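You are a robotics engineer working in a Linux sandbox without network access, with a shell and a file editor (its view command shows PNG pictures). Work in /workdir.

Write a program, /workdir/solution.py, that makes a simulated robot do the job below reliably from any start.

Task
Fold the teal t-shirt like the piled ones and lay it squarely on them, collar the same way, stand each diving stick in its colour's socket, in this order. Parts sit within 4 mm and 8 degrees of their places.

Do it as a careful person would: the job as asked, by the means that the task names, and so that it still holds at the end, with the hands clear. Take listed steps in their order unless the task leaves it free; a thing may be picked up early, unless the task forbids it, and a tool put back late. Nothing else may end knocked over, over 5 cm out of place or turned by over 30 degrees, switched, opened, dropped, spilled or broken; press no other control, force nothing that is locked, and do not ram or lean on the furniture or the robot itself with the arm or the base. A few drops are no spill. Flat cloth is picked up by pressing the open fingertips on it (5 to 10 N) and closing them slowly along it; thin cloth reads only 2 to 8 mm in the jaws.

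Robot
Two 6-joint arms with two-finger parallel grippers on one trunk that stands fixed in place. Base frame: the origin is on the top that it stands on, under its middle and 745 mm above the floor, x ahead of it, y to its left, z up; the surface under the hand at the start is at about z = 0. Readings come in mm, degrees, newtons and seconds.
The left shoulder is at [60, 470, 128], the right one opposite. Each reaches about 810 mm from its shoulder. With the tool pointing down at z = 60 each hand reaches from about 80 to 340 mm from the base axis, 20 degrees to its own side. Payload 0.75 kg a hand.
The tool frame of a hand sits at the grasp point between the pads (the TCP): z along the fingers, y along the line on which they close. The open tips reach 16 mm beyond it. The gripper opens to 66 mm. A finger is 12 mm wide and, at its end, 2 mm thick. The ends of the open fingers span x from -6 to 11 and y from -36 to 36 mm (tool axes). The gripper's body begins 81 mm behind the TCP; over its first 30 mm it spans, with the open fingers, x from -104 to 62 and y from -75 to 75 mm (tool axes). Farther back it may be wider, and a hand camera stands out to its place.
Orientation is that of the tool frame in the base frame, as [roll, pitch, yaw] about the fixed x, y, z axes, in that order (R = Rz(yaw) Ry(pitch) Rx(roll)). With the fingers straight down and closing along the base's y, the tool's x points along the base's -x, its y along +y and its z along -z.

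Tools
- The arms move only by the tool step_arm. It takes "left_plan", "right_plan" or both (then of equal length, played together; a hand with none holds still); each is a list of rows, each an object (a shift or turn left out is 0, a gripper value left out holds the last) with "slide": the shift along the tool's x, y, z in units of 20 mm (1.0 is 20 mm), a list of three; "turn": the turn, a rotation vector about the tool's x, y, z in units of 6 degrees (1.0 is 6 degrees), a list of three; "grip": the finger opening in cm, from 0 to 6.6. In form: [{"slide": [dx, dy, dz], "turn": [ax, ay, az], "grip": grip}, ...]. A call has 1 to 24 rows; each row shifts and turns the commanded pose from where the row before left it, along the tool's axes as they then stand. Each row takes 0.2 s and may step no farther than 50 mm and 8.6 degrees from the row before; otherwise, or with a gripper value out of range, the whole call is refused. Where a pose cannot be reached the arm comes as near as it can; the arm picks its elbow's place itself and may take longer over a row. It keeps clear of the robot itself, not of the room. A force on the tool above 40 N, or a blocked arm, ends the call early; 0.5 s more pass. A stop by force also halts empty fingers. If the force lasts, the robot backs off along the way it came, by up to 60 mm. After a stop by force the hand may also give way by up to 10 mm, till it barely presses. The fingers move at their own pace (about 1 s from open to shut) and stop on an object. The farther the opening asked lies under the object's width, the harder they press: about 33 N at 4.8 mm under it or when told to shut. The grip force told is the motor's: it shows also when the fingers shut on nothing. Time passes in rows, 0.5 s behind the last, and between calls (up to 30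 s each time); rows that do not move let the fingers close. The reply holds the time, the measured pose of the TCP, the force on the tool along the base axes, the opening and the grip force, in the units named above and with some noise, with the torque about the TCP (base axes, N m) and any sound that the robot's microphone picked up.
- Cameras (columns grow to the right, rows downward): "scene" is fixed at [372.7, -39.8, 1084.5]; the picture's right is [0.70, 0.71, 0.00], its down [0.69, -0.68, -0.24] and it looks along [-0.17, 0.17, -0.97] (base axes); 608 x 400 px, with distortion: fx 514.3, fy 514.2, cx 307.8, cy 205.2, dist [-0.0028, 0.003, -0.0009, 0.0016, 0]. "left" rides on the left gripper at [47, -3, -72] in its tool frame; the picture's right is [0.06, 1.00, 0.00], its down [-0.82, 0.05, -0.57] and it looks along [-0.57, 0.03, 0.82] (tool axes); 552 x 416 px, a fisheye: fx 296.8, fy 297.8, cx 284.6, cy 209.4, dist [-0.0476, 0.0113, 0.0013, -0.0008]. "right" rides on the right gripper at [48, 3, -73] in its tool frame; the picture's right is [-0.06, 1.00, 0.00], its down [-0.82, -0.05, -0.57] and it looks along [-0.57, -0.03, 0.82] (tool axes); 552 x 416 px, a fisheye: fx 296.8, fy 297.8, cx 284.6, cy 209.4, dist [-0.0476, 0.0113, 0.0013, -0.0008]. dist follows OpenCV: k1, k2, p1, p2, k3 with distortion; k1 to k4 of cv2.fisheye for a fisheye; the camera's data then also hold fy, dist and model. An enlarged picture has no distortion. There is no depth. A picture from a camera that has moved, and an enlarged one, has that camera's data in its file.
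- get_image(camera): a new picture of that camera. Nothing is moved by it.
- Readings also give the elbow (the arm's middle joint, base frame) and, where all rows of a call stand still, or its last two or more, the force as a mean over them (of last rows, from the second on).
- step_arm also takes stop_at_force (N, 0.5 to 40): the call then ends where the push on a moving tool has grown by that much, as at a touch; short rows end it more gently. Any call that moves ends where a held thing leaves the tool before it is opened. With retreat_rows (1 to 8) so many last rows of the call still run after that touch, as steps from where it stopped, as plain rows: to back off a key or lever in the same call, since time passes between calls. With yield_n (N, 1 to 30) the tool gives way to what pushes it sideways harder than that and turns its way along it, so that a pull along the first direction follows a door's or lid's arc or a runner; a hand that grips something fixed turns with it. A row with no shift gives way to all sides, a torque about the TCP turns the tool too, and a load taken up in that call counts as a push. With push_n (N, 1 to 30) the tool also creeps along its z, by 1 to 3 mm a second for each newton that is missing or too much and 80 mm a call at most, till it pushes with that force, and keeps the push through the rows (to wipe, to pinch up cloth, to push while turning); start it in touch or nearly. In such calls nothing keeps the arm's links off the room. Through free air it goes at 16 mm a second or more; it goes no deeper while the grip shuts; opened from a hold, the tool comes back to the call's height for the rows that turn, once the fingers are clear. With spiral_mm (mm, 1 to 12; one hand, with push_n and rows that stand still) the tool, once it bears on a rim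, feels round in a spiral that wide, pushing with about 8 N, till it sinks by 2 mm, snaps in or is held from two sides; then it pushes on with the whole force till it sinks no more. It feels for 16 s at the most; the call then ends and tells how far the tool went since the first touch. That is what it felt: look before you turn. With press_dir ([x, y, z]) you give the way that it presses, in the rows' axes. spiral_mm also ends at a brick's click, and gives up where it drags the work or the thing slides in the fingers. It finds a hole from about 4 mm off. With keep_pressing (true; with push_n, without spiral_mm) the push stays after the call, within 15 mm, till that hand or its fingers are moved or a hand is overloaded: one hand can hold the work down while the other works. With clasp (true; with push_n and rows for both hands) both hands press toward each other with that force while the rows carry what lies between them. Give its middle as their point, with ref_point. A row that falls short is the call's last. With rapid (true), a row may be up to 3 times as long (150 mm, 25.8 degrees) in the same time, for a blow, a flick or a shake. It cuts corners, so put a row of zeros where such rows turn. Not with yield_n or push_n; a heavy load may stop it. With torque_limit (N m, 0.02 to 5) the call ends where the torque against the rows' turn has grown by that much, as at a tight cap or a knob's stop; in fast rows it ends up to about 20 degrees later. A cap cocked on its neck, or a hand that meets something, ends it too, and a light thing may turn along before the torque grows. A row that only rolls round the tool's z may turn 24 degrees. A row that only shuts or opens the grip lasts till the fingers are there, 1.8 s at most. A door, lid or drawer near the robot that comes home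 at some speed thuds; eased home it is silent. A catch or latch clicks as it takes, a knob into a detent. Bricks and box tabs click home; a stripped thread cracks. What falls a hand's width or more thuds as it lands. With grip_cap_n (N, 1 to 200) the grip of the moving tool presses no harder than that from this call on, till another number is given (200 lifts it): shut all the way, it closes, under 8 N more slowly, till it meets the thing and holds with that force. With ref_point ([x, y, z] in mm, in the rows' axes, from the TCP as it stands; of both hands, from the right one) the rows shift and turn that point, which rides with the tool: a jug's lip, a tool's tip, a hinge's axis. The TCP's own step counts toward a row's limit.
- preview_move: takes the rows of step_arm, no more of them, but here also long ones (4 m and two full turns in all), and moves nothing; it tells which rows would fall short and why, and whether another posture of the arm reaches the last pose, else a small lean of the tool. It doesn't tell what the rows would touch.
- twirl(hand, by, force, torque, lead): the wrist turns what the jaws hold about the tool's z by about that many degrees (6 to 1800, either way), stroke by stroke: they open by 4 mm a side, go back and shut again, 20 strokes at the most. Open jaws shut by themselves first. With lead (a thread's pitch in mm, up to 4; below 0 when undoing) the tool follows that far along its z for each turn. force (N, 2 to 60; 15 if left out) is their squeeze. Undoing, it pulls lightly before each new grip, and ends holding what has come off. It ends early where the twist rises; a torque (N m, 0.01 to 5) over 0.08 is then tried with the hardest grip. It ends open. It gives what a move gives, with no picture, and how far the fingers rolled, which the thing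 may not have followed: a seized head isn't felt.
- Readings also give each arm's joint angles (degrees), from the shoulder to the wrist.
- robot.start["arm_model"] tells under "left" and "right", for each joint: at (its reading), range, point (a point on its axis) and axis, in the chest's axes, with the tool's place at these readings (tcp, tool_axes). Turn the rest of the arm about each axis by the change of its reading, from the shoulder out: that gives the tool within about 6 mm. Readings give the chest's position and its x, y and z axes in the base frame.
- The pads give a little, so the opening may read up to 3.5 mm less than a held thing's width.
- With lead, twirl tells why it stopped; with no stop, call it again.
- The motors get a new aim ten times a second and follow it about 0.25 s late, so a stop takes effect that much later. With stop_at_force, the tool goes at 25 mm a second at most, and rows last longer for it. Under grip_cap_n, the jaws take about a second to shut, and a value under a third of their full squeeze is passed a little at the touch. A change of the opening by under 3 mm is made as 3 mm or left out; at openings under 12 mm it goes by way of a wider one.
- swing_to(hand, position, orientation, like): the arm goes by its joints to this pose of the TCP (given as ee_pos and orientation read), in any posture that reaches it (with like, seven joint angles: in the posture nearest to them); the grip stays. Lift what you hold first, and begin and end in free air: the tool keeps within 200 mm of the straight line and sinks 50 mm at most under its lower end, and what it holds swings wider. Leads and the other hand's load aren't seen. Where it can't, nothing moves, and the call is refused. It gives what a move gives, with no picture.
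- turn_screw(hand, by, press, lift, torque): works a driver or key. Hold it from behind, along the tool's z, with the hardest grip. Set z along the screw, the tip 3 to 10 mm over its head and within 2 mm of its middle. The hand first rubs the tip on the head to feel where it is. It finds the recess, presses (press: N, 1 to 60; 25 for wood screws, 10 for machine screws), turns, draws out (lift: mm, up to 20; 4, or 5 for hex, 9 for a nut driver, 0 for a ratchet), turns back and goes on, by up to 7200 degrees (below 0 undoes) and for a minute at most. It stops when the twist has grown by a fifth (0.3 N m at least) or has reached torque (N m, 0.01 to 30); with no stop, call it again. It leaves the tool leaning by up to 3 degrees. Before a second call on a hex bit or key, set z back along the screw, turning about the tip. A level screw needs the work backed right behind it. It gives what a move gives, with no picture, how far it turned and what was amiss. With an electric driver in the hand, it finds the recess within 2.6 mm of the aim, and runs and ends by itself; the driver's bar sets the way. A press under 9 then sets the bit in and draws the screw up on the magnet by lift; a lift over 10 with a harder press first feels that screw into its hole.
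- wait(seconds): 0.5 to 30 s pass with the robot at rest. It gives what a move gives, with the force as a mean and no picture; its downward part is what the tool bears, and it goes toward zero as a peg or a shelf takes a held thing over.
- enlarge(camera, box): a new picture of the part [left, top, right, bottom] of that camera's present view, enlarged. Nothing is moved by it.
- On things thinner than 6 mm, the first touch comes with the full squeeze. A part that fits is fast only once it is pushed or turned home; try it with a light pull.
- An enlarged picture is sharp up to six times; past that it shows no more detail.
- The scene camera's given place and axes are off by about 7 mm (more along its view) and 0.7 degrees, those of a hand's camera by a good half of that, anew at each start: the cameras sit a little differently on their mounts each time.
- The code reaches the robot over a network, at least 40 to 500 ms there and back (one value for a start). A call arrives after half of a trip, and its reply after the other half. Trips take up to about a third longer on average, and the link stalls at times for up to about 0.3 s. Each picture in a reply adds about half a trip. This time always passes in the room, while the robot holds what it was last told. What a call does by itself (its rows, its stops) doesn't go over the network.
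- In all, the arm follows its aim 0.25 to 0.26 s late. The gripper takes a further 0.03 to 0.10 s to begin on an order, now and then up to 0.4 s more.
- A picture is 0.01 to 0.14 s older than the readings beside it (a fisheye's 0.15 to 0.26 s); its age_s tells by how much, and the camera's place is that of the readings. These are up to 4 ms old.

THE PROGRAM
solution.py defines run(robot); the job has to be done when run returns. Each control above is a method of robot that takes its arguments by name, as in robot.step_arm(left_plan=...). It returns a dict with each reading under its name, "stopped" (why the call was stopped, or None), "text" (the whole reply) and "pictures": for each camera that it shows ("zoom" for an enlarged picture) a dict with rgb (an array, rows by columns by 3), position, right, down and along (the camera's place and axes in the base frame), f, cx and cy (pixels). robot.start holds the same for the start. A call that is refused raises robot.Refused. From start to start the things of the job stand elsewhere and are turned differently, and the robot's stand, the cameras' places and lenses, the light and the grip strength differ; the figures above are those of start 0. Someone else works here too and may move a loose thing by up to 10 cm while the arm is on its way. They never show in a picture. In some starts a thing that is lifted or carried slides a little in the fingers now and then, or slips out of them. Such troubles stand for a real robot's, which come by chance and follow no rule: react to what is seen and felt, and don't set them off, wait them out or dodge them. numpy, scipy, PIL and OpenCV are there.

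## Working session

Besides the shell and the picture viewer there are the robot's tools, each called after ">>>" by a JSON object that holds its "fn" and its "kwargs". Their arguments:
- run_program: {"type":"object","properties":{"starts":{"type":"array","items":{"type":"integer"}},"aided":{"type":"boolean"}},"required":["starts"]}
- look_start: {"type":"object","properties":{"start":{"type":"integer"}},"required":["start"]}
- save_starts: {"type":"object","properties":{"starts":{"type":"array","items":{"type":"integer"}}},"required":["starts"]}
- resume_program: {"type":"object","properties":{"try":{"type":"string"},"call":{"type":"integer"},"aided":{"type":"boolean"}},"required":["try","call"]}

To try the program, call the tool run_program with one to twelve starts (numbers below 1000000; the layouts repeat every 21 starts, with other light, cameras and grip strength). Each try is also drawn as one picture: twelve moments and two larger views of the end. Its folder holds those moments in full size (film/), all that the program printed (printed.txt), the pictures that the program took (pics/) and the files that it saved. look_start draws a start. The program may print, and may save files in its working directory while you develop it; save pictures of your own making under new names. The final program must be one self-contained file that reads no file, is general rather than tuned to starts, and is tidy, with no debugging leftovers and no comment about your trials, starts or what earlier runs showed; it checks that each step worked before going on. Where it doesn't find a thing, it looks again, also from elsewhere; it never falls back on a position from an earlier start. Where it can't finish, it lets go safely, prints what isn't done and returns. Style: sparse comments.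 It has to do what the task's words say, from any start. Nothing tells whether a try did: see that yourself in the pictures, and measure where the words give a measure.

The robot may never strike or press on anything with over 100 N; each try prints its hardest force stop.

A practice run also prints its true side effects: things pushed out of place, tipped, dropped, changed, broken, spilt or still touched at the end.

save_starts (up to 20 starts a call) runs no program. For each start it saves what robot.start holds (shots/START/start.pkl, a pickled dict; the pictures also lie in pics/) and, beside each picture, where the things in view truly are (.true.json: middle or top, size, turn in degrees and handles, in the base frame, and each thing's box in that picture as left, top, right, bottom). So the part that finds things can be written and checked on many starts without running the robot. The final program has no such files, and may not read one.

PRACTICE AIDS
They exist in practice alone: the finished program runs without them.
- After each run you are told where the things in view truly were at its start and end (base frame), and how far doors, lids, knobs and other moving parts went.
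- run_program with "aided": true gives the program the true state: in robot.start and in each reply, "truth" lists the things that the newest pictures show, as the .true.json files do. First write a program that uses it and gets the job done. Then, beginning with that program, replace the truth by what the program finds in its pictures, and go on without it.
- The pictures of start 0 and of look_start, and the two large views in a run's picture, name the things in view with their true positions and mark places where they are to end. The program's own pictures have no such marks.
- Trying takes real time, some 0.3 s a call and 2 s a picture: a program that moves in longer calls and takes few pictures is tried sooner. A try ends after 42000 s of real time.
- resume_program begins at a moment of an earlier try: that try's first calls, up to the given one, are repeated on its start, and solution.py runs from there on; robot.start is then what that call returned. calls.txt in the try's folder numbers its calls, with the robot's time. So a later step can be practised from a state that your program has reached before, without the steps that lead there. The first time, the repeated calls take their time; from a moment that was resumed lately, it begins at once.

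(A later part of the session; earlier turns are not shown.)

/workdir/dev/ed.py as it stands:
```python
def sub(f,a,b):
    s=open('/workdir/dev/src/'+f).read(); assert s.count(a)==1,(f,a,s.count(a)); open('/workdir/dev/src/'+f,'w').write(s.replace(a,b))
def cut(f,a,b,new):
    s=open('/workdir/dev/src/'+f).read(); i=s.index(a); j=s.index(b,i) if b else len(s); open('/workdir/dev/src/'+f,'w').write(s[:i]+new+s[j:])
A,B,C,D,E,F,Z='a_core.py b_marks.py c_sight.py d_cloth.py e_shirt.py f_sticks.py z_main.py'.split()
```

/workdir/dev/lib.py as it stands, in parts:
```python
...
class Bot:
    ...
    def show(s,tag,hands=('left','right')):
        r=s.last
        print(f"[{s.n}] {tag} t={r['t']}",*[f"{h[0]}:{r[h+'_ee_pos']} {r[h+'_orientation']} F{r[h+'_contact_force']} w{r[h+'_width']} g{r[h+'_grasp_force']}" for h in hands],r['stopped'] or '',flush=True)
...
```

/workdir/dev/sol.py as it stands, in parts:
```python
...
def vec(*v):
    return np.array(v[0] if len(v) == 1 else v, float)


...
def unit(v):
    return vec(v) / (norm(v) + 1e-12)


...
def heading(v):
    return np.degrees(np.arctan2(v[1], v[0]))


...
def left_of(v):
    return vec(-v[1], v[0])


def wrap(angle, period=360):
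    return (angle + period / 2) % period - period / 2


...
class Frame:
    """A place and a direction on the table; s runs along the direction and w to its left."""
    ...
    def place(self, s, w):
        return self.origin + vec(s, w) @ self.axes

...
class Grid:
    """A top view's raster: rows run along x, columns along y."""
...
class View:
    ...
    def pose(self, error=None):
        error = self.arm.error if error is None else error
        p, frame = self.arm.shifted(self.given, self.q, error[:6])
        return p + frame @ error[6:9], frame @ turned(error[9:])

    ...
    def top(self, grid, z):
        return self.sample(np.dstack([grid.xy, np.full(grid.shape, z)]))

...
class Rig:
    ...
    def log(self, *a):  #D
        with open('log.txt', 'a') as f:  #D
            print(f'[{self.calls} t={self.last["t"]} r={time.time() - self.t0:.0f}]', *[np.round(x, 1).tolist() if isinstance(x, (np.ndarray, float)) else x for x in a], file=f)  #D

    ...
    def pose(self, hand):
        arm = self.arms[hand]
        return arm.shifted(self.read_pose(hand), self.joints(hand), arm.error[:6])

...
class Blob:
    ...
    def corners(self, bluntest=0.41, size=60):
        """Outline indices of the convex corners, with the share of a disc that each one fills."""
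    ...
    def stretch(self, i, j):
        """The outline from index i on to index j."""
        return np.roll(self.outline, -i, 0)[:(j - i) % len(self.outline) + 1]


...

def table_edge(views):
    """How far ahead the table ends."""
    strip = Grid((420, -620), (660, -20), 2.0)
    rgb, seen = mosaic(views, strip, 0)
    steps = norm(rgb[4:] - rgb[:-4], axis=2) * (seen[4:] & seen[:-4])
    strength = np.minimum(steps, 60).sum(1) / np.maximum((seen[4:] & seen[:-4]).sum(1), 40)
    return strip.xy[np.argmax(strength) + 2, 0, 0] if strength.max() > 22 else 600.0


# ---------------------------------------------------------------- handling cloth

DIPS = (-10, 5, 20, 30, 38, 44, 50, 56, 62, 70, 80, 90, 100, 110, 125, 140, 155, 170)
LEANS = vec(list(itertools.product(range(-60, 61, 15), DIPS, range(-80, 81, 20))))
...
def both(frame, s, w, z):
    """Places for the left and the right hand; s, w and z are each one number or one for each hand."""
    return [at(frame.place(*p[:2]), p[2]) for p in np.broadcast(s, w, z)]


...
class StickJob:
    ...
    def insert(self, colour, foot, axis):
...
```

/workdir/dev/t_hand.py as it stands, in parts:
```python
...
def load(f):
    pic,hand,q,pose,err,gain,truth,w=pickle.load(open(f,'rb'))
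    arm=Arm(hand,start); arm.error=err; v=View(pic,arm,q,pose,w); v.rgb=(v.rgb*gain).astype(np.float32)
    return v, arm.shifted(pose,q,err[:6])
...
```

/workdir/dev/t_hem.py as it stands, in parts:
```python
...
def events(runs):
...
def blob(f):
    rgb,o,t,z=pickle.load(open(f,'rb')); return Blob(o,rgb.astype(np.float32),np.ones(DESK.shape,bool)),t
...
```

```bash
cd /workdir/dev; cat src/b_marks.py; cat t_edge.py
```

```text
# ---------------------------------------------------------------- sticks, sockets, calibration

STICKS = ("purple", "green", "pink", "yellow", "blue", "red")
STICK_LENGTH, STICK_AXIS, SOCKET_TOP, SOCKET_MIDDLE = 120.0, 8.0, 36.0, 22.0
BENCH = Grid((60, -180), (620, 680), 1.0)


def whole_blobs(rgb, seen, grid, colour, gaps):
    """Measures of the blobs of a colour that nothing cuts off."""
    inside = cv2.erode(seen.astype(np.uint8), grid.disc(5)) > 0
    outlines = grid.outlines(tidy(coloured(rgb, colour) & seen, grid, 3, gaps))
    return [measure(o) for o in outlines if len(o) > 40 and inside[tuple(grid.pixels(o).T[::-1])].all()]


def lying_sticks(view, slack=0.1, grid=BENCH):
    """Middle and direction of each stick that lies in full view."""
    rgb, seen = view.top(grid, STICK_AXIS)
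    found = {}
    for colour in STICKS:
        mask = tidy(coloured(rgb, colour) & seen, grid, 5, 1)
        parts = [o for o in grid.outlines(mask) if len(o) > 40 and measure(o)[3] < 45][:7]
        inside = cv2.erode(seen.astype(np.uint8), grid.disc(5)) > 0
        best = slack
        for count in (1, 2, 3):
            for group in itertools.combinations(parts, count):
                outline = np.vstack(group)
                middle, along, length, width, area = measure(outline)
                filled = sum(measure(o)[4] for o in group) / max(area, 1)
                miss = abs(length / (STICK_LENGTH + 2) - 1)
                if (miss < best and 11 < width < 45 and filled > 0.68
                        and inside[tuple(grid.pixels(outline).T[::-1])].all()):
                    best, found[colour] = miss, (middle, along)
    return found


def sockets(view, grid=BENCH):
    """Middle of each socket in view: a round blob of colour beside others of its kind."""
    rgb, seen = view.top(grid, SOCKET_MIDDLE)
    blobs = [(colour, middle) for colour in STICKS
             for middle, _, length, width, _ in whole_blobs(rgb, seen, grid, colour, 13)
             if 23 < width < 42 and length < 85]
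    mates = lambda p, colour: {c for c, q in blobs if c != colour and 38 < norm(p - q) < 80}
    return {c: p for c, p in sorted(blobs, key=lambda b: len(mates(b[1], b[0]))) if len(mates(p, c)) >= 2}


def sightings(view, slack):
    marks = {("stick", c): at(p, STICK_AXIS) for c, (p, _) in lying_sticks(view, slack).items()}
    marks.update({("socket", c): at(p, SOCKET_MIDDLE) for c, p in sockets(view).items()})
    return marks


def adjust(arms, views, slack):
    """Bundle adjustment of both arms' errors and of the sticks' and sockets' places."""
    seen = [sightings(view, slack) for view in views]
    names = sorted({name for marks in seen for name in marks})
    if not names:
        return {}, dict.fromkeys(arms, 0)
    guess = vec([np.median([marks[n] for marks in seen if n in marks], 0) for n in names])
    data = [(view, [names.index(n) for n in marks], view.pixels(list(marks.values())),
             vec([0.5 if n[0] == "socket" else 1 for n in marks])[:, None]) for view, marks in zip(views, seen) if marks]
    spread = np.tile(vec(1.0, 0.7, 1.0, 2.5, 1.5, 2.0, 2.0, 2.0, 2.0, 0.3, 0.3, 0.3), 2)
    freedom = vec([[40, 40, 3 if n[0] == "socket" else 0.4] for n in names])

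    def unpack(x):
        return dict(zip(arms, (x[:24] * spread).reshape(2, 12))), guess + x[24:].reshape(-1, 3) * freedom

    def misses(x):
        errors, points = unpack(x)
        pixels = np.concatenate([((view.pixels(points[i], view.pose(errors[view.arm.name])) - uv) * weight).ravel()
                                 for view, i, uv, weight in data]) / 0.6
        return np.r_[np.sign(pixels) * np.sqrt(4 * np.log1p(pixels ** 2 / 4)), x]

    x = np.r_[np.concatenate([arm.error for arm in arms.values()]) / spread, np.zeros(guess.size)]
    r = least_squares(misses, x, max_nfev=40)  #D
    x = r.x  #D
    x = least_squares(misses, x, max_nfev=40).x  #F
    errors, points = unpack(x)
    for name, arm in arms.items():
        arm.error = errors[name]
    adjust.fit, adjust.spread = r, spread  #D
    counts = {h: sum(len(i) for view, i, _, _ in data if view.arm.name == h) for h in arms}
    return dict(zip(names, points)), counts


def park(rig, hand):
    arm = rig.arms[hand]
    place = arm.shoulder * [1, 1, 0] + vec(170, 130 * np.sign(arm.shoulder[1]), 280)
    return place, aim(arm.toward(place), 90), 66


def look_at(rig, hand, target, distance, swing=0.0, slant=0.0, roll=0.0, lowest=150):
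    """Picture of a target, from as near the asked viewpoint as the arm gets; None if there is none."""
    arm = rig.arms[hand]
    for more, farther in sorted(itertools.product(range(0, 45, 5), range(-90, 200, 30)),
                                key=lambda o: o[0] + abs(o[1]) / 4):
        pose = viewing_pose(arm, target, distance + farther, swing, slant + more, roll)
        if pose[0][2] > lowest and arm.easy(pose):
            rig.move(**{hand: (*pose, 66)}, rest=1)
            return rig.look(hand)
    return None


def calibrate(rig):
    """The joints read some degrees off: find by how much from pictures taken in different postures."""
    rig.move(right=park(rig, "right"))
    views, marks = [], {}
    for spot in ((380, 320, 0), (400, 120, 0), (300, 480, 0), (300, 200, 0)):
        views.append(look_at(rig, "left", spot, 380, slant=10))
        marks.update(sightings(views[-1], 0.15))
        if len(marks) >= 10:
            break
    if len(marks) < 3:
        raise Trouble("the diving sticks and their stand were not found")
    middle = at(np.mean(list(marks.values()), 0), 10)
    for viewpoint in ((330, 0, 10, -70), (300, -60, 35, -20), (250, 0, 40, 0), (300, 60, 35, 20),
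                      (330, 0, 10, 70), (330, 0, 0, 140)):
        views.append(look_at(rig, "left", middle, *viewpoint))
    rig.move(left=park(rig, "left"))
    for viewpoint in ((700, 0, 55, 0), (480, -20, 50, -40), (420, 0, 40, 0), (360, 0, 50, 0), (480, 20, 50, 40),
                      (430, 0, 45, 90), (600, 0, 50, 60)):
        views.append(look_at(rig, "right", middle, *viewpoint))
    views = [view for view in views if view is not None]
    for slack in (0.2, 0.08):
        marks, counts = adjust(rig.arms, views, slack)
    rig.log('calibrated', counts, *[a.error for a in rig.arms.values()], 'res', np.median(np.abs(adjust.fit.fun[:-60])))  #D
    if rig.truth:  #D
        SOCK = {'purple': (-50, -25), 'green': (-50, 25), 'pink': (0, -25), 'yellow': (0, 25), 'blue': (50, -25), 'red': (50, 25)}  #D
        rig.log('  mark errors', [(p - (rig.truth[n[1] + ' diving stick']['centre'] if n[0] == 'stick' else vec(rig.truth['diving stick stand']['centre']) + [*SOCK[n[1]], 4])).round(0).astype(int).tolist() for n, p in marks.items()])  #D
    return marks
import sys,glob,re,ast,pickle,copy; sys.path.insert(0,'/workdir/dev')
from sol import *
st=pickle.load(open(sorted(glob.glob('/workdir/shots/*/start.pkl'))[0],'rb'))
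def view(f,err=None):
    p,h,q,tool,e,g,t,w=pickle.load(open(f,'rb')); a=Arm(h,st); a.error=e if err is None else err[h]; v=View(p,a,q,tool,w); v.rgb=(v.rgb*g).astype(np.float32); return v
if __name__=='__main__':
  out={}
  for run in ('021','022','023','024','025'):
    for d in sorted(glob.glob(f'/workdir/runs/{run}_start*')):
        k=int(d.split('start')[1]); l=[x for x in open(d+'/log.txt') if '] lane' in x][0]; n=int(l[1:].split()[0]); e=float(l.split('edge')[1].split()[0])
        fs=[f for f in sorted(glob.glob(d+'/v*.pkl')) if int(f[-7:-4])<=n]; raw=[pickle.load(open(f,'rb')) for f in fs]
        err={h:[r[4] for r in raw if r[1]==h][-1] for h in ('left','right')}
        strip=Grid((420,-620),(660,460),2.0); res=[]
        for f in fs:
            v=view(f,err); rgb,seen=v.top(strip,0); eye=v.pose()[0]; res.append((v.arm.name,rgb.clip(0,255).astype(np.uint8),seen&(norm(strip.xy-eye[:2],axis=2)<1.5*eye[2])))
        out[k]=(e,res)
  pickle.dump(out,open('/tmp/edge.pkl','wb'))
  for L in range(21): print(L,[(k,out[k][0]) for k in out if k%21==L])
```

```bash
cd /workdir/dev; ls -la /tmp/edge.pkl; cat > t_edge2.py <<'EOF'
import pickle,numpy as np,cv2
norm=np.linalg.norm
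D=pickle.load(open('/tmp/edge.pkl','rb'))
xs=np.arange(420,660,2.0)
def edge(res):
    tot=np.zeros(len(xs)-4); cnt=np.zeros(len(xs)-4)
    for h,rgb,seen in res:
        rgb=np.log(rgb.astype(np.float32)+10); both=seen[4:]&seen[:-4]
        d=np.clip(rgb[4:]-rgb[:-4],-.25,.25)*both[...,None]
        tot+=norm(d.sum(1),axis=1); cnt+=both.sum(1)
    s=tot/np.maximum(cnt,150)
    return s
for k in sorted(D,key=lambda k:(k%21,k)):
    e,res=D[k]; s=edge(res); i=s.argmax(); o=s.copy(); o[max(i-8,0):i+8]=0
    print(k%21,k,e,xs[i+2],round(s.max(),3),round(o.max(),3),xs[o.argmax()+2],len(res))
EOF
python t_edge2.py
```

```text
-rw-r--r-- 1 agent agent 303632618 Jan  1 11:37 /tmp/edge.pkl
0 147 558.0 562.0 0.328 0.122 472.0 20
0 168 556.0 566.0 0.369 0.122 478.0 20
0 189 562.0 564.0 0.373 0.121 472.0 21
0 231 558.0 562.0 0.386 0.123 474.0 20
1 148 554.0 556.0 0.396 0.141 506.0 19
1 169 558.0 556.0 0.407 0.137 506.0 19
1 211 562.0 562.0 0.415 0.145 510.0 19
2 149 564.0 562.0 0.422 0.168 454.0 19
2 191 560.0 560.0 0.431 0.156 452.0 19
2 212 562.0 560.0 0.371 0.148 450.0 19
2 233 560.0 562.0 0.415 0.151 454.0 19
3 171 510.0 508.0 0.374 0.137 446.0 19
3 192 504.0 504.0 0.403 0.142 442.0 19
3 213 508.0 508.0 0.419 0.113 446.0 26
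4 151 562.0 562.0 0.424 0.135 468.0 19
4 172 558.0 562.0 0.369 0.133 468.0 19
4 214 560.0 562.0 0.424 0.136 466.0 19
5 152 572.0 566.0 0.368 0.175 446.0 17
5 173 570.0 564.0 0.352 0.172 446.0 17
5 194 574.0 560.0 0.365 0.18 444.0 18
5 236 576.0 568.0 0.335 0.176 448.0 17
6 174 570.0 570.0 0.429 0.172 464.0 18
6 237 570.0 574.0 0.427 0.177 466.0 18
7 154 566.0 568.0 0.428 0.133 474.0 19
7 175 566.0 570.0 0.368 0.13 474.0 19
7 217 566.0 570.0 0.372 0.128 476.0 19
8 176 568.0 564.0 0.389 0.168 454.0 18
8 239 564.0 560.0 0.392 0.173 452.0 19
9 156 566.0 568.0 0.411 0.134 518.0 20
9 198 564.0 564.0 0.424 0.147 534.0 20
9 219 564.0 566.0 0.425 0.145 538.0 19
10 157 570.0 564.0 0.344 0.158 456.0 19
10 199 566.0 566.0 0.32 0.145 456.0 19
10 220 572.0 566.0 0.249 0.177 526.0 19
10 241 566.0 562.0 0.408 0.16 454.0 19
11 158 574.0 566.0 0.342 0.135 470.0 19
11 179 576.0 568.0 0.323 0.131 470.0 21
11 221 576.0 564.0 0.316 0.136 466.0 20
12 159 564.0 562.0 0.387 0.164 452.0 19
12 201 564.0 564.0 0.426 0.16 452.0 20
12 222 564.0 564.0 0.419 0.164 454.0 19
12 243 560.0 558.0 0.415 0.154 450.0 20
13 160 562.0 564.0 0.336 0.151 518.0 20
13 202 562.0 566.0 0.39 0.137 522.0 20
13 244 562.0 562.0 0.405 0.137 520.0 20
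14 182 562.0 560.0 0.41 0.116 466.0 19
14 224 568.0 564.0 0.37 0.117 468.0 20
15 204 564.0 564.0 0.392 0.12 466.0 20
15 246 566.0 564.0 0.322 0.113 518.0 19
16 205 564.0 562.0 0.343 0.163 466.0 20
17 164 506.0 514.0 0.284 0.148 454.0 21
17 206 504.0 516.0 0.299 0.145 456.0 21
17 227 508.0 518.0 0.224 0.149 456.0 21
17 248 600.0 516.0 0.299 0.144 456.0 21
18 186 568.0 554.0 0.333 0.145 498.0 19
19 208 564.0 568.0 0.315 0.14 476.0 20
19 250 568.0 570.0 0.362 0.128 478.0 20
20 188 526.0 516.0 0.351 0.113 426.0 21
20 230 528.0 514.0 0.253 0.124 426.0 21
20 251 522.0 516.0 0.306 0.121 424.0 21
```

```bash
cd /workdir/dev; cat > t_edge2.py <<'EOF'
import pickle,numpy as np,cv2
norm=np.linalg.norm
D=pickle.load(open('/tmp/edge.pkl','rb'))
xs=np.arange(420,660,2.0)
def edge(res):
    tot=np.zeros(len(xs)-4); cnt=np.zeros(len(xs)-4)
    for h,rgb,seen in res:
        rgb=np.log(rgb.astype(np.float32)+10); both=seen[4:]&seen[:-4]
        d=np.clip(rgb[4:]-rgb[:-4],-.25,.25)*both[...,None]
        tot+=norm(d.sum(1),axis=1); cnt+=both.sum(1)
    s=tot/np.maximum(cnt,150)
    return s
o=[]
for k in sorted(D,key=lambda k:(k%21,k)):
    e,res=D[k]; ref=xs[edge(res).argmax()+2]
    i=len(res)
    while res[i-1][0]=='right': i-=1
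    s=edge(res[i:]); j=s.argmax(); q=s.copy(); q[max(j-8,0):j+8]=0
    o.append(f"{k}:{xs[j+2]-ref:.0f}/{s.max():.2f}/{q.max():.2f}")
print(' '.join(o))
EOF
python t_edge2.py
```

```text
147:-4/0.32/0.11 168:-8/0.39/0.08 189:-2/0.39/0.08 231:-4/0.42/0.07 148:-2/0.38/0.08 169:2/0.35/0.08 211:-2/0.40/0.08 149:0/0.43/0.11 191:0/0.43/0.10 212:2/0.33/0.11 233:-2/0.43/0.11 171:0/0.38/0.11 192:2/0.42/0.07 213:-84/0.00/0.00 151:0/0.43/0.07 172:-4/0.41/0.07 214:-2/0.43/0.06 152:4/0.40/0.09 173:6/0.41/0.09 194:14/0.43/0.07 236:6/0.41/0.09 174:2/0.43/0.10 237:-2/0.42/0.10 154:-2/0.43/0.07 175:-6/0.40/0.07 217:-4/0.43/0.08 176:2/0.42/0.07 239:4/0.42/0.06 156:-2/0.42/0.11 198:0/0.43/0.10 219:0/0.43/0.10 157:4/0.34/0.09 199:-4/0.24/0.11 220:4/0.27/0.14 241:2/0.40/0.10 158:2/0.21/0.08 179:8/0.31/0.07 221:12/0.27/0.08 159:0/0.38/0.10 201:2/0.43/0.11 222:2/0.43/0.11 243:2/0.41/0.11 160:-2/0.33/0.09 202:-4/0.40/0.07 244:0/0.42/0.07 182:4/0.42/0.09 224:4/0.43/0.10 204:-2/0.29/0.08 246:2/0.28/0.07 205:2/0.29/0.10 164:0/0.19/0.06 206:-4/0.23/0.06 227:-6/0.21/0.06 248:-6/0.24/0.10 186:12/0.38/0.07 208:-4/0.34/0.09 250:-2/0.28/0.07 188:4/0.20/0.05 230:12/0.43/0.06 251:6/0.38/0.05
```

```bash
cd /workdir/dev; cat > /tmp/e1.py <<'EOF'
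import sys; sys.path.insert(0,'/workdir/dev')
from ed import *
cut(C,'def table_edge(views):',None,'''def table_edge(views):
    """How far ahead the table ends; a guess on the safe side if that does not show."""
    strip, total, count = Grid((420, -620), (660, 460), 2.0), 0, 0
    for view in views:
        (rgb, seen), eye = view.top(strip, 0), view.pose()[0]
        seen &= norm(strip.xy - eye[:2], axis=2) < 1.5 * eye[2]
        shade, pairs = np.log(rgb + 10), seen[4:] & seen[:-4]
        total += norm((np.clip(shade[4:] - shade[:-4], -0.25, 0.25) * pairs[..., None]).sum(1), axis=1)
        count += pairs.sum(1)
    steps = total / np.maximum(count, 150)
    return strip.xy[steps.argmax() + 2, 0, 0] if steps.max() > 0.15 else 520.0
''')
EOF
python /tmp/e1.py; cat t_seq.py; cat t_hem.py | head -40; grep -n "ATTEMPT\|DIAGONAL\|HEM\|DRAW OUT\|survey\|UPSET\|collar" ../runs/025_start231/log.txt | cut -c1-220 | tail -40
```

```text
"""t_seq.py N RUN:start:attempt.. : every survey of a spread, with true corners (hem b blue, hem a white, sleeve a green, sleeve b yellow, neck magenta) and pinches"""
import sys,glob,re,ast,os; sys.path.insert(0,'/workdir/dev')
from sv import *
def crop(f,marks,label,k=1.95):
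    rgb,o,t,z=read(f)[:4]; c=(o.max(0)+o.min(0))/2
    g=np.stack(np.meshgrid(np.arange(-290,290,k),np.arange(-290,290,k),indexing='ij'),-1)
    px=((c+g-DESK.low)/2).astype(np.float32)
    im=(cv2.remap(rgb,px[...,::-1].copy(),None,cv2.INTER_CUBIC)[...,::-1]*1.5).clip(0,255).astype(np.uint8).copy()
    P=lambda q:(int((q[1]-c[1]+290)/k),int((q[0]-c[0]+290)/k))
    if t:
        for q,col in zip(t['own_corners']+[t['neck']],[(255,0,0),(255,255,255),(0,255,0),(0,255,255),(255,0,255)]): cv2.circle(im,P(q),5,col,2)
    for q in marks: cv2.drawMarker(im,P(q),(0,0,255),cv2.MARKER_CROSS,12,2)
    cv2.putText(im,label,(2,14),0,.5,(0,0,255),2); return im
N=int(sys.argv[1]); rows=[]
for a in sys.argv[2:]:
    run,k,att,*skip=a.split(':'); d=f'/workdir/runs/{run}_start{k}'; L=open(d+'/log.txt').read().split('\n'); on=False; ims=[]
    for i,l in enumerate(L):
        if '] ATTEMPT' in l: on=l.split('ATTEMPT')[1].split()[0]==att
        if '] survey' in l and '] pile' not in L[i+1]: f=f'{d}/s{int(l[1:].split()[0]):03d}.pkl'
        m=re.search(r'\] (DRAW|FETCH|DIAGONAL|HEM|FOLD 1|TROUBLE) ',l)
        if on and m:
            sh=[]
            for x in L[i:i+16]:
                if 'carried' in x: break
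                y=re.search(r'shut.*? [lr]:(\[.*?\]).* w(\S+)',x)
                if y: sh.append((ast.literal_eval(y[1]),y[2]))
            ims.append(crop(f,[s[0] for s in sh] if m[1]!='FOLD 1' else [],f'{k} {m[1][:4]} '+' '.join(s[1] for s in sh)))
            if m[1] in('FOLD 1','TROUBLE'): on=False
    ims=ims[int(skip[0]) if skip else 0:][:N]; rows.append(np.hstack(ims+[ims[0]*0]*(N-len(ims))))
cv2.imwrite('/tmp/a.png',np.vstack(rows))
import sys,re,glob,ast,pickle; sys.path.insert(0,'/workdir/dev')
from sv import *
import sol
def events(runs):
  for run in runs:
    for d in sorted(glob.glob(f'/workdir/runs/{run}_start*')):
        L=open(d+'/log.txt').read().split('\n'); f=prev=None; last=None; lane=slant=None
        for i,l in enumerate(L):
            m=re.search(r'\] (lane|slant|bed) (\[.*?\]) (\S+)',l)
            if m: G[m[1]]=Frame(ast.literal_eval(m[2]),float(m[3]))
            m=re.search(r'\] pile (\[.*?\]) (\S+) (\S+)',l)
            if m: c,a,ln=vec(ast.literal_eval(m[1])),float(m[2]),float(m[3]); G['pile']=Frame(c+bearing(a)*(ln/2+5-PILE_LENGTH),a)
            if '] survey' in l and '] pile' not in L[i+1]: prev,f=f,f'{d}/s{int(l[1:].split()[0]):03d}.pkl'
            m=re.search(r'\] (DRAW OUT|DIAGONAL|HEM|FETCH|UPSET|FOLD|TROUBLE|ATTEMPT)',l)
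            if m:
                yield last,m[1],prev,f,dict(G),l
                last=m[1]
G={}
def blob(f):
    rgb,o,t,z=pickle.load(open(f,'rb')); return Blob(o,rgb.astype(np.float32),np.ones(DESK.shape,bool)),t
if __name__=='__main__':
    ims=[]
    for a,b,prev,f,g,l in events(['023']):
        if a=='DIAGONAL' and b=='DRAW OUT': ims.append(draw(f,R=290))
    print(len(ims)); cv2.imwrite('/tmp/o.png',tile(ims,8,240))
3:[38 t=66.8 r=222] survey left 2 area 36836 cut 0
5:[40 t=68.2 r=227] survey left 1 area 36572 cut 0
7:[45 t=74.2 r=245] survey right 2 area 35644 cut 0
12:[45 t=74.2 r=246] ATTEMPT 0
13:[45 t=74.2 r=246] DRAW OUT right [403.9, -263.4] -77.5 lead None collar 3.4615245 [0, 0] over False flipped False
21:[59 t=101.2 r=968] survey right 2 area 60300 cut 0
23:[59 t=101.2 r=968] DIAGONAL [406.8, -104.7] [343.2, -552.9] 413.0
35:[78 t=133.7 r=1591] survey right 3 area 87040 cut 0
37:[78 t=133.7 r=1591] collar None 5.476397 square 41.8 area 87040.0
38:[78 t=133.7 r=1591] HEM [133.3, -172.0] [324.5, -385.8] 286.8 half 132.4
50:[101 t=174.7 r=2375] survey right 4 area 144116 cut 0
52:[101 t=174.7 r=2375] collar (array([ 536.18515998, -157.19905984]), -1.7626643615913866, np.float64(434.6530582241117), np.float64(0.49866230290278174)) 2.5101895 square 1.1 area 144116.0
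70:[120 t=203.7 r=2955] survey right 2 area 99776 cut 0
91:[139 t=234.3 r=3701] survey right 2 area 66036 cut 0
109:[154 t=267.7 r=4626] survey right 1 area 34508 cut 0
113:[157 t=272.4 r=4641] survey left 1 area 36696 cut 0
135:[182 t=328.3 r=6134] survey left 4 area 40368 cut 0
136:[183 t=329.7 r=6138] RESULT size [229.0, 203.7] overhang far,left,near,right [10.9, 12.6, -10.7, 3.5] angle 1.5 shape l,w,fill,collar,turn,sun,crease [0.2, 66.8, 74.8, 37.3, 3.2, 29.0, 79.7] place [96.8, 48.7, 18.8] 
140:[186 t=335.9 r=6157] ATTEMPT 1
141:[186 t=335.9 r=6157] DRAW OUT right [92.4, 278.9] 135.8 lead [79.0, 270.7] collar 2.6235385 [7, 140] over True flipped False
148:[199 t=365.3 r=6786] survey right 2 area 56084 cut 0
150:[199 t=365.3 r=6786] DIAGONAL [414.2, -130.7] [448.5, -555.0] 394.9
164:[218 t=400.3 r=7403] survey right 2 area 76800 cut 0
166:[218 t=400.3 r=7404] DRAW OUT right [502.9, 34.4] 46.1 lead [493.3, 6.5] collar 3.3175542 [0, 1] over False flipped False
173:[230 t=423.5 r=7777] survey right 2 area 49388 cut 0
175:[230 t=423.5 r=7777] DIAGONAL [363.0, -103.3] [373.4, -537.8] 394.5
187:[249 t=458.2 r=8296] survey right 3 area 69212 cut 0
189:[249 t=458.2 r=8296] DRAW OUT right [306.0, -376.0] -97.6 lead [313.7, -378.6] collar 4.048063 [0, 0] over True flipped True
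195:[261 t=481.2 r=8685] survey right 2 area 55912 cut 0
197:[261 t=481.2 r=8685] DIAGONAL [404.6, -104.2] [487.7, -523.5] 394.7
211:[282 t=518.6 r=9275] survey right 3 area 70280 cut 0
213:[282 t=518.6 r=9275] DRAW OUT right [324.9, -382.0] -94.6 lead [313.7, -378.6] collar 3.2536123 [0, 0] over False flipped False
219:[294 t=542.9 r=9761] survey right 2 area 49264 cut 0
221:[294 t=542.9 r=9761] DIAGONAL [406.3, -98.0] [366.1, -511.3] 381.2
233:[313 t=577.8 r=10337] survey right 3 area 66504 cut 0
```

```bash
cd /workdir/dev; python t_seq.py 7 025:231:1 025:236:1 025:251:1 025:233:0 025:248:0; cat > t_h2.py <<'EOF'
import sys; sys.path.insert(0,'/workdir/dev')
from t_hem import *
last=None
for a,b,prev,f,g,l in events(['025']):
    if a=='DIAGONAL' and b=='DRAW OUT':
        s,t=blob(f); near=Frame(g['slant'].place(-15,0),g['slant'].angle-21); o=[]
        for (i,fi),(j,se) in itertools.permutations(s.corners(0.45),2):
            e=s.stretch(i,j); ch=e[-1]-e[0]; bend=np.abs((e-e[0])@left_of(unit(ch))).max(); skew=wrap(heading(ch)+90-near.angle); off=norm(e[-1]-near.origin)
            if 150<norm(ch)<340 and bend<50 and abs(skew)<50 and off<110: o.append((round(norm(ch)),round(bend),round(skew),round(off),round(float(fi),2),round(float(se),2),[round(min(norm(vec(c)[:2]-p) for c in t['own_corners'][:2])) for p in (e[0],e[-1])]))
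        print(f[-16:],s.area,o)
EOF
python t_h2.py
```

```text
tart231/s218.pkl 76836.0 [(266, 31, -10, 5, 0.34, 0.37, [11, 19])]
tart231/s249.pkl 69232.0 [(150, 46, 30, 54, 0.37, 0.39, [12, 43])]
tart231/s282.pkl 70296.0 [(201, 8, -23, 89, 0.35, 0.38, [257, 335]), (293, 29, -15, 11, 0.35, 0.25, [257, 353])]
tart233/s126.pkl 41440.0 [(161, 20, -31, 61, 0.34, 0.38, [165, 75])]
tart233/s155.pkl 53632.0 [(265, 39, -44, 74, 0.44, 0.31, [72, 204])]
tart233/s186.pkl 78804.0 [(184, 35, 17, 79, 0.33, 0.37, [4, 183]), (266, 49, 12, 11, 0.33, 0.31, [4, 266])]
tart233/s218.pkl 76144.0 [(246, 35, -5, 9, 0.34, 0.27, [109, 7]), (302, 47, -2, 9, 0.33, 0.27, [148, 7])]
tart233/s249.pkl 103100.0 [(219, 9, 4, 84, 0.35, 0.39, [318, 420]), (303, 37, 14, 12, 0.35, 0.31, [318, 412])]
tart236/s217.pkl 81352.0 [(269, 32, -6, 5, 0.32, 0.36, [16, 45])]
tart236/s246.pkl 78888.0 [(230, 17, -18, 17, 0.31, 0.33, [9, 6])]
tart236/s275.pkl 54640.0 [(164, 16, 6, 4, 0.38, 0.3, [254, 324]), (235, 28, -4, 4, 0.33, 0.3, [211, 324])]
tart248/s156.pkl 70732.0 [(254, 31, -25, 107, 0.28, 0.37, [3, 256])]
tart248/s187.pkl 75964.0 [(255, 33, -25, 106, 0.32, 0.38, [4, 259])]
tart248/s216.pkl 51588.0 [(183, 12, 30, 17, 0.32, 0.39, [14, 49]), (213, 27, 38, 56, 0.32, 0.44, [14, 37])]
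tart248/s247.pkl 37804.0 []
tart251/s239.pkl 59200.0 [(245, 43, -23, 10, 0.38, 0.24, [5, 5]), (175, 8, -9, 10, 0.39, 0.24, [82, 5])]
tart251/s268.pkl 59696.0 [(247, 36, -42, 76, 0.36, 0.33, [151, 5])]
```

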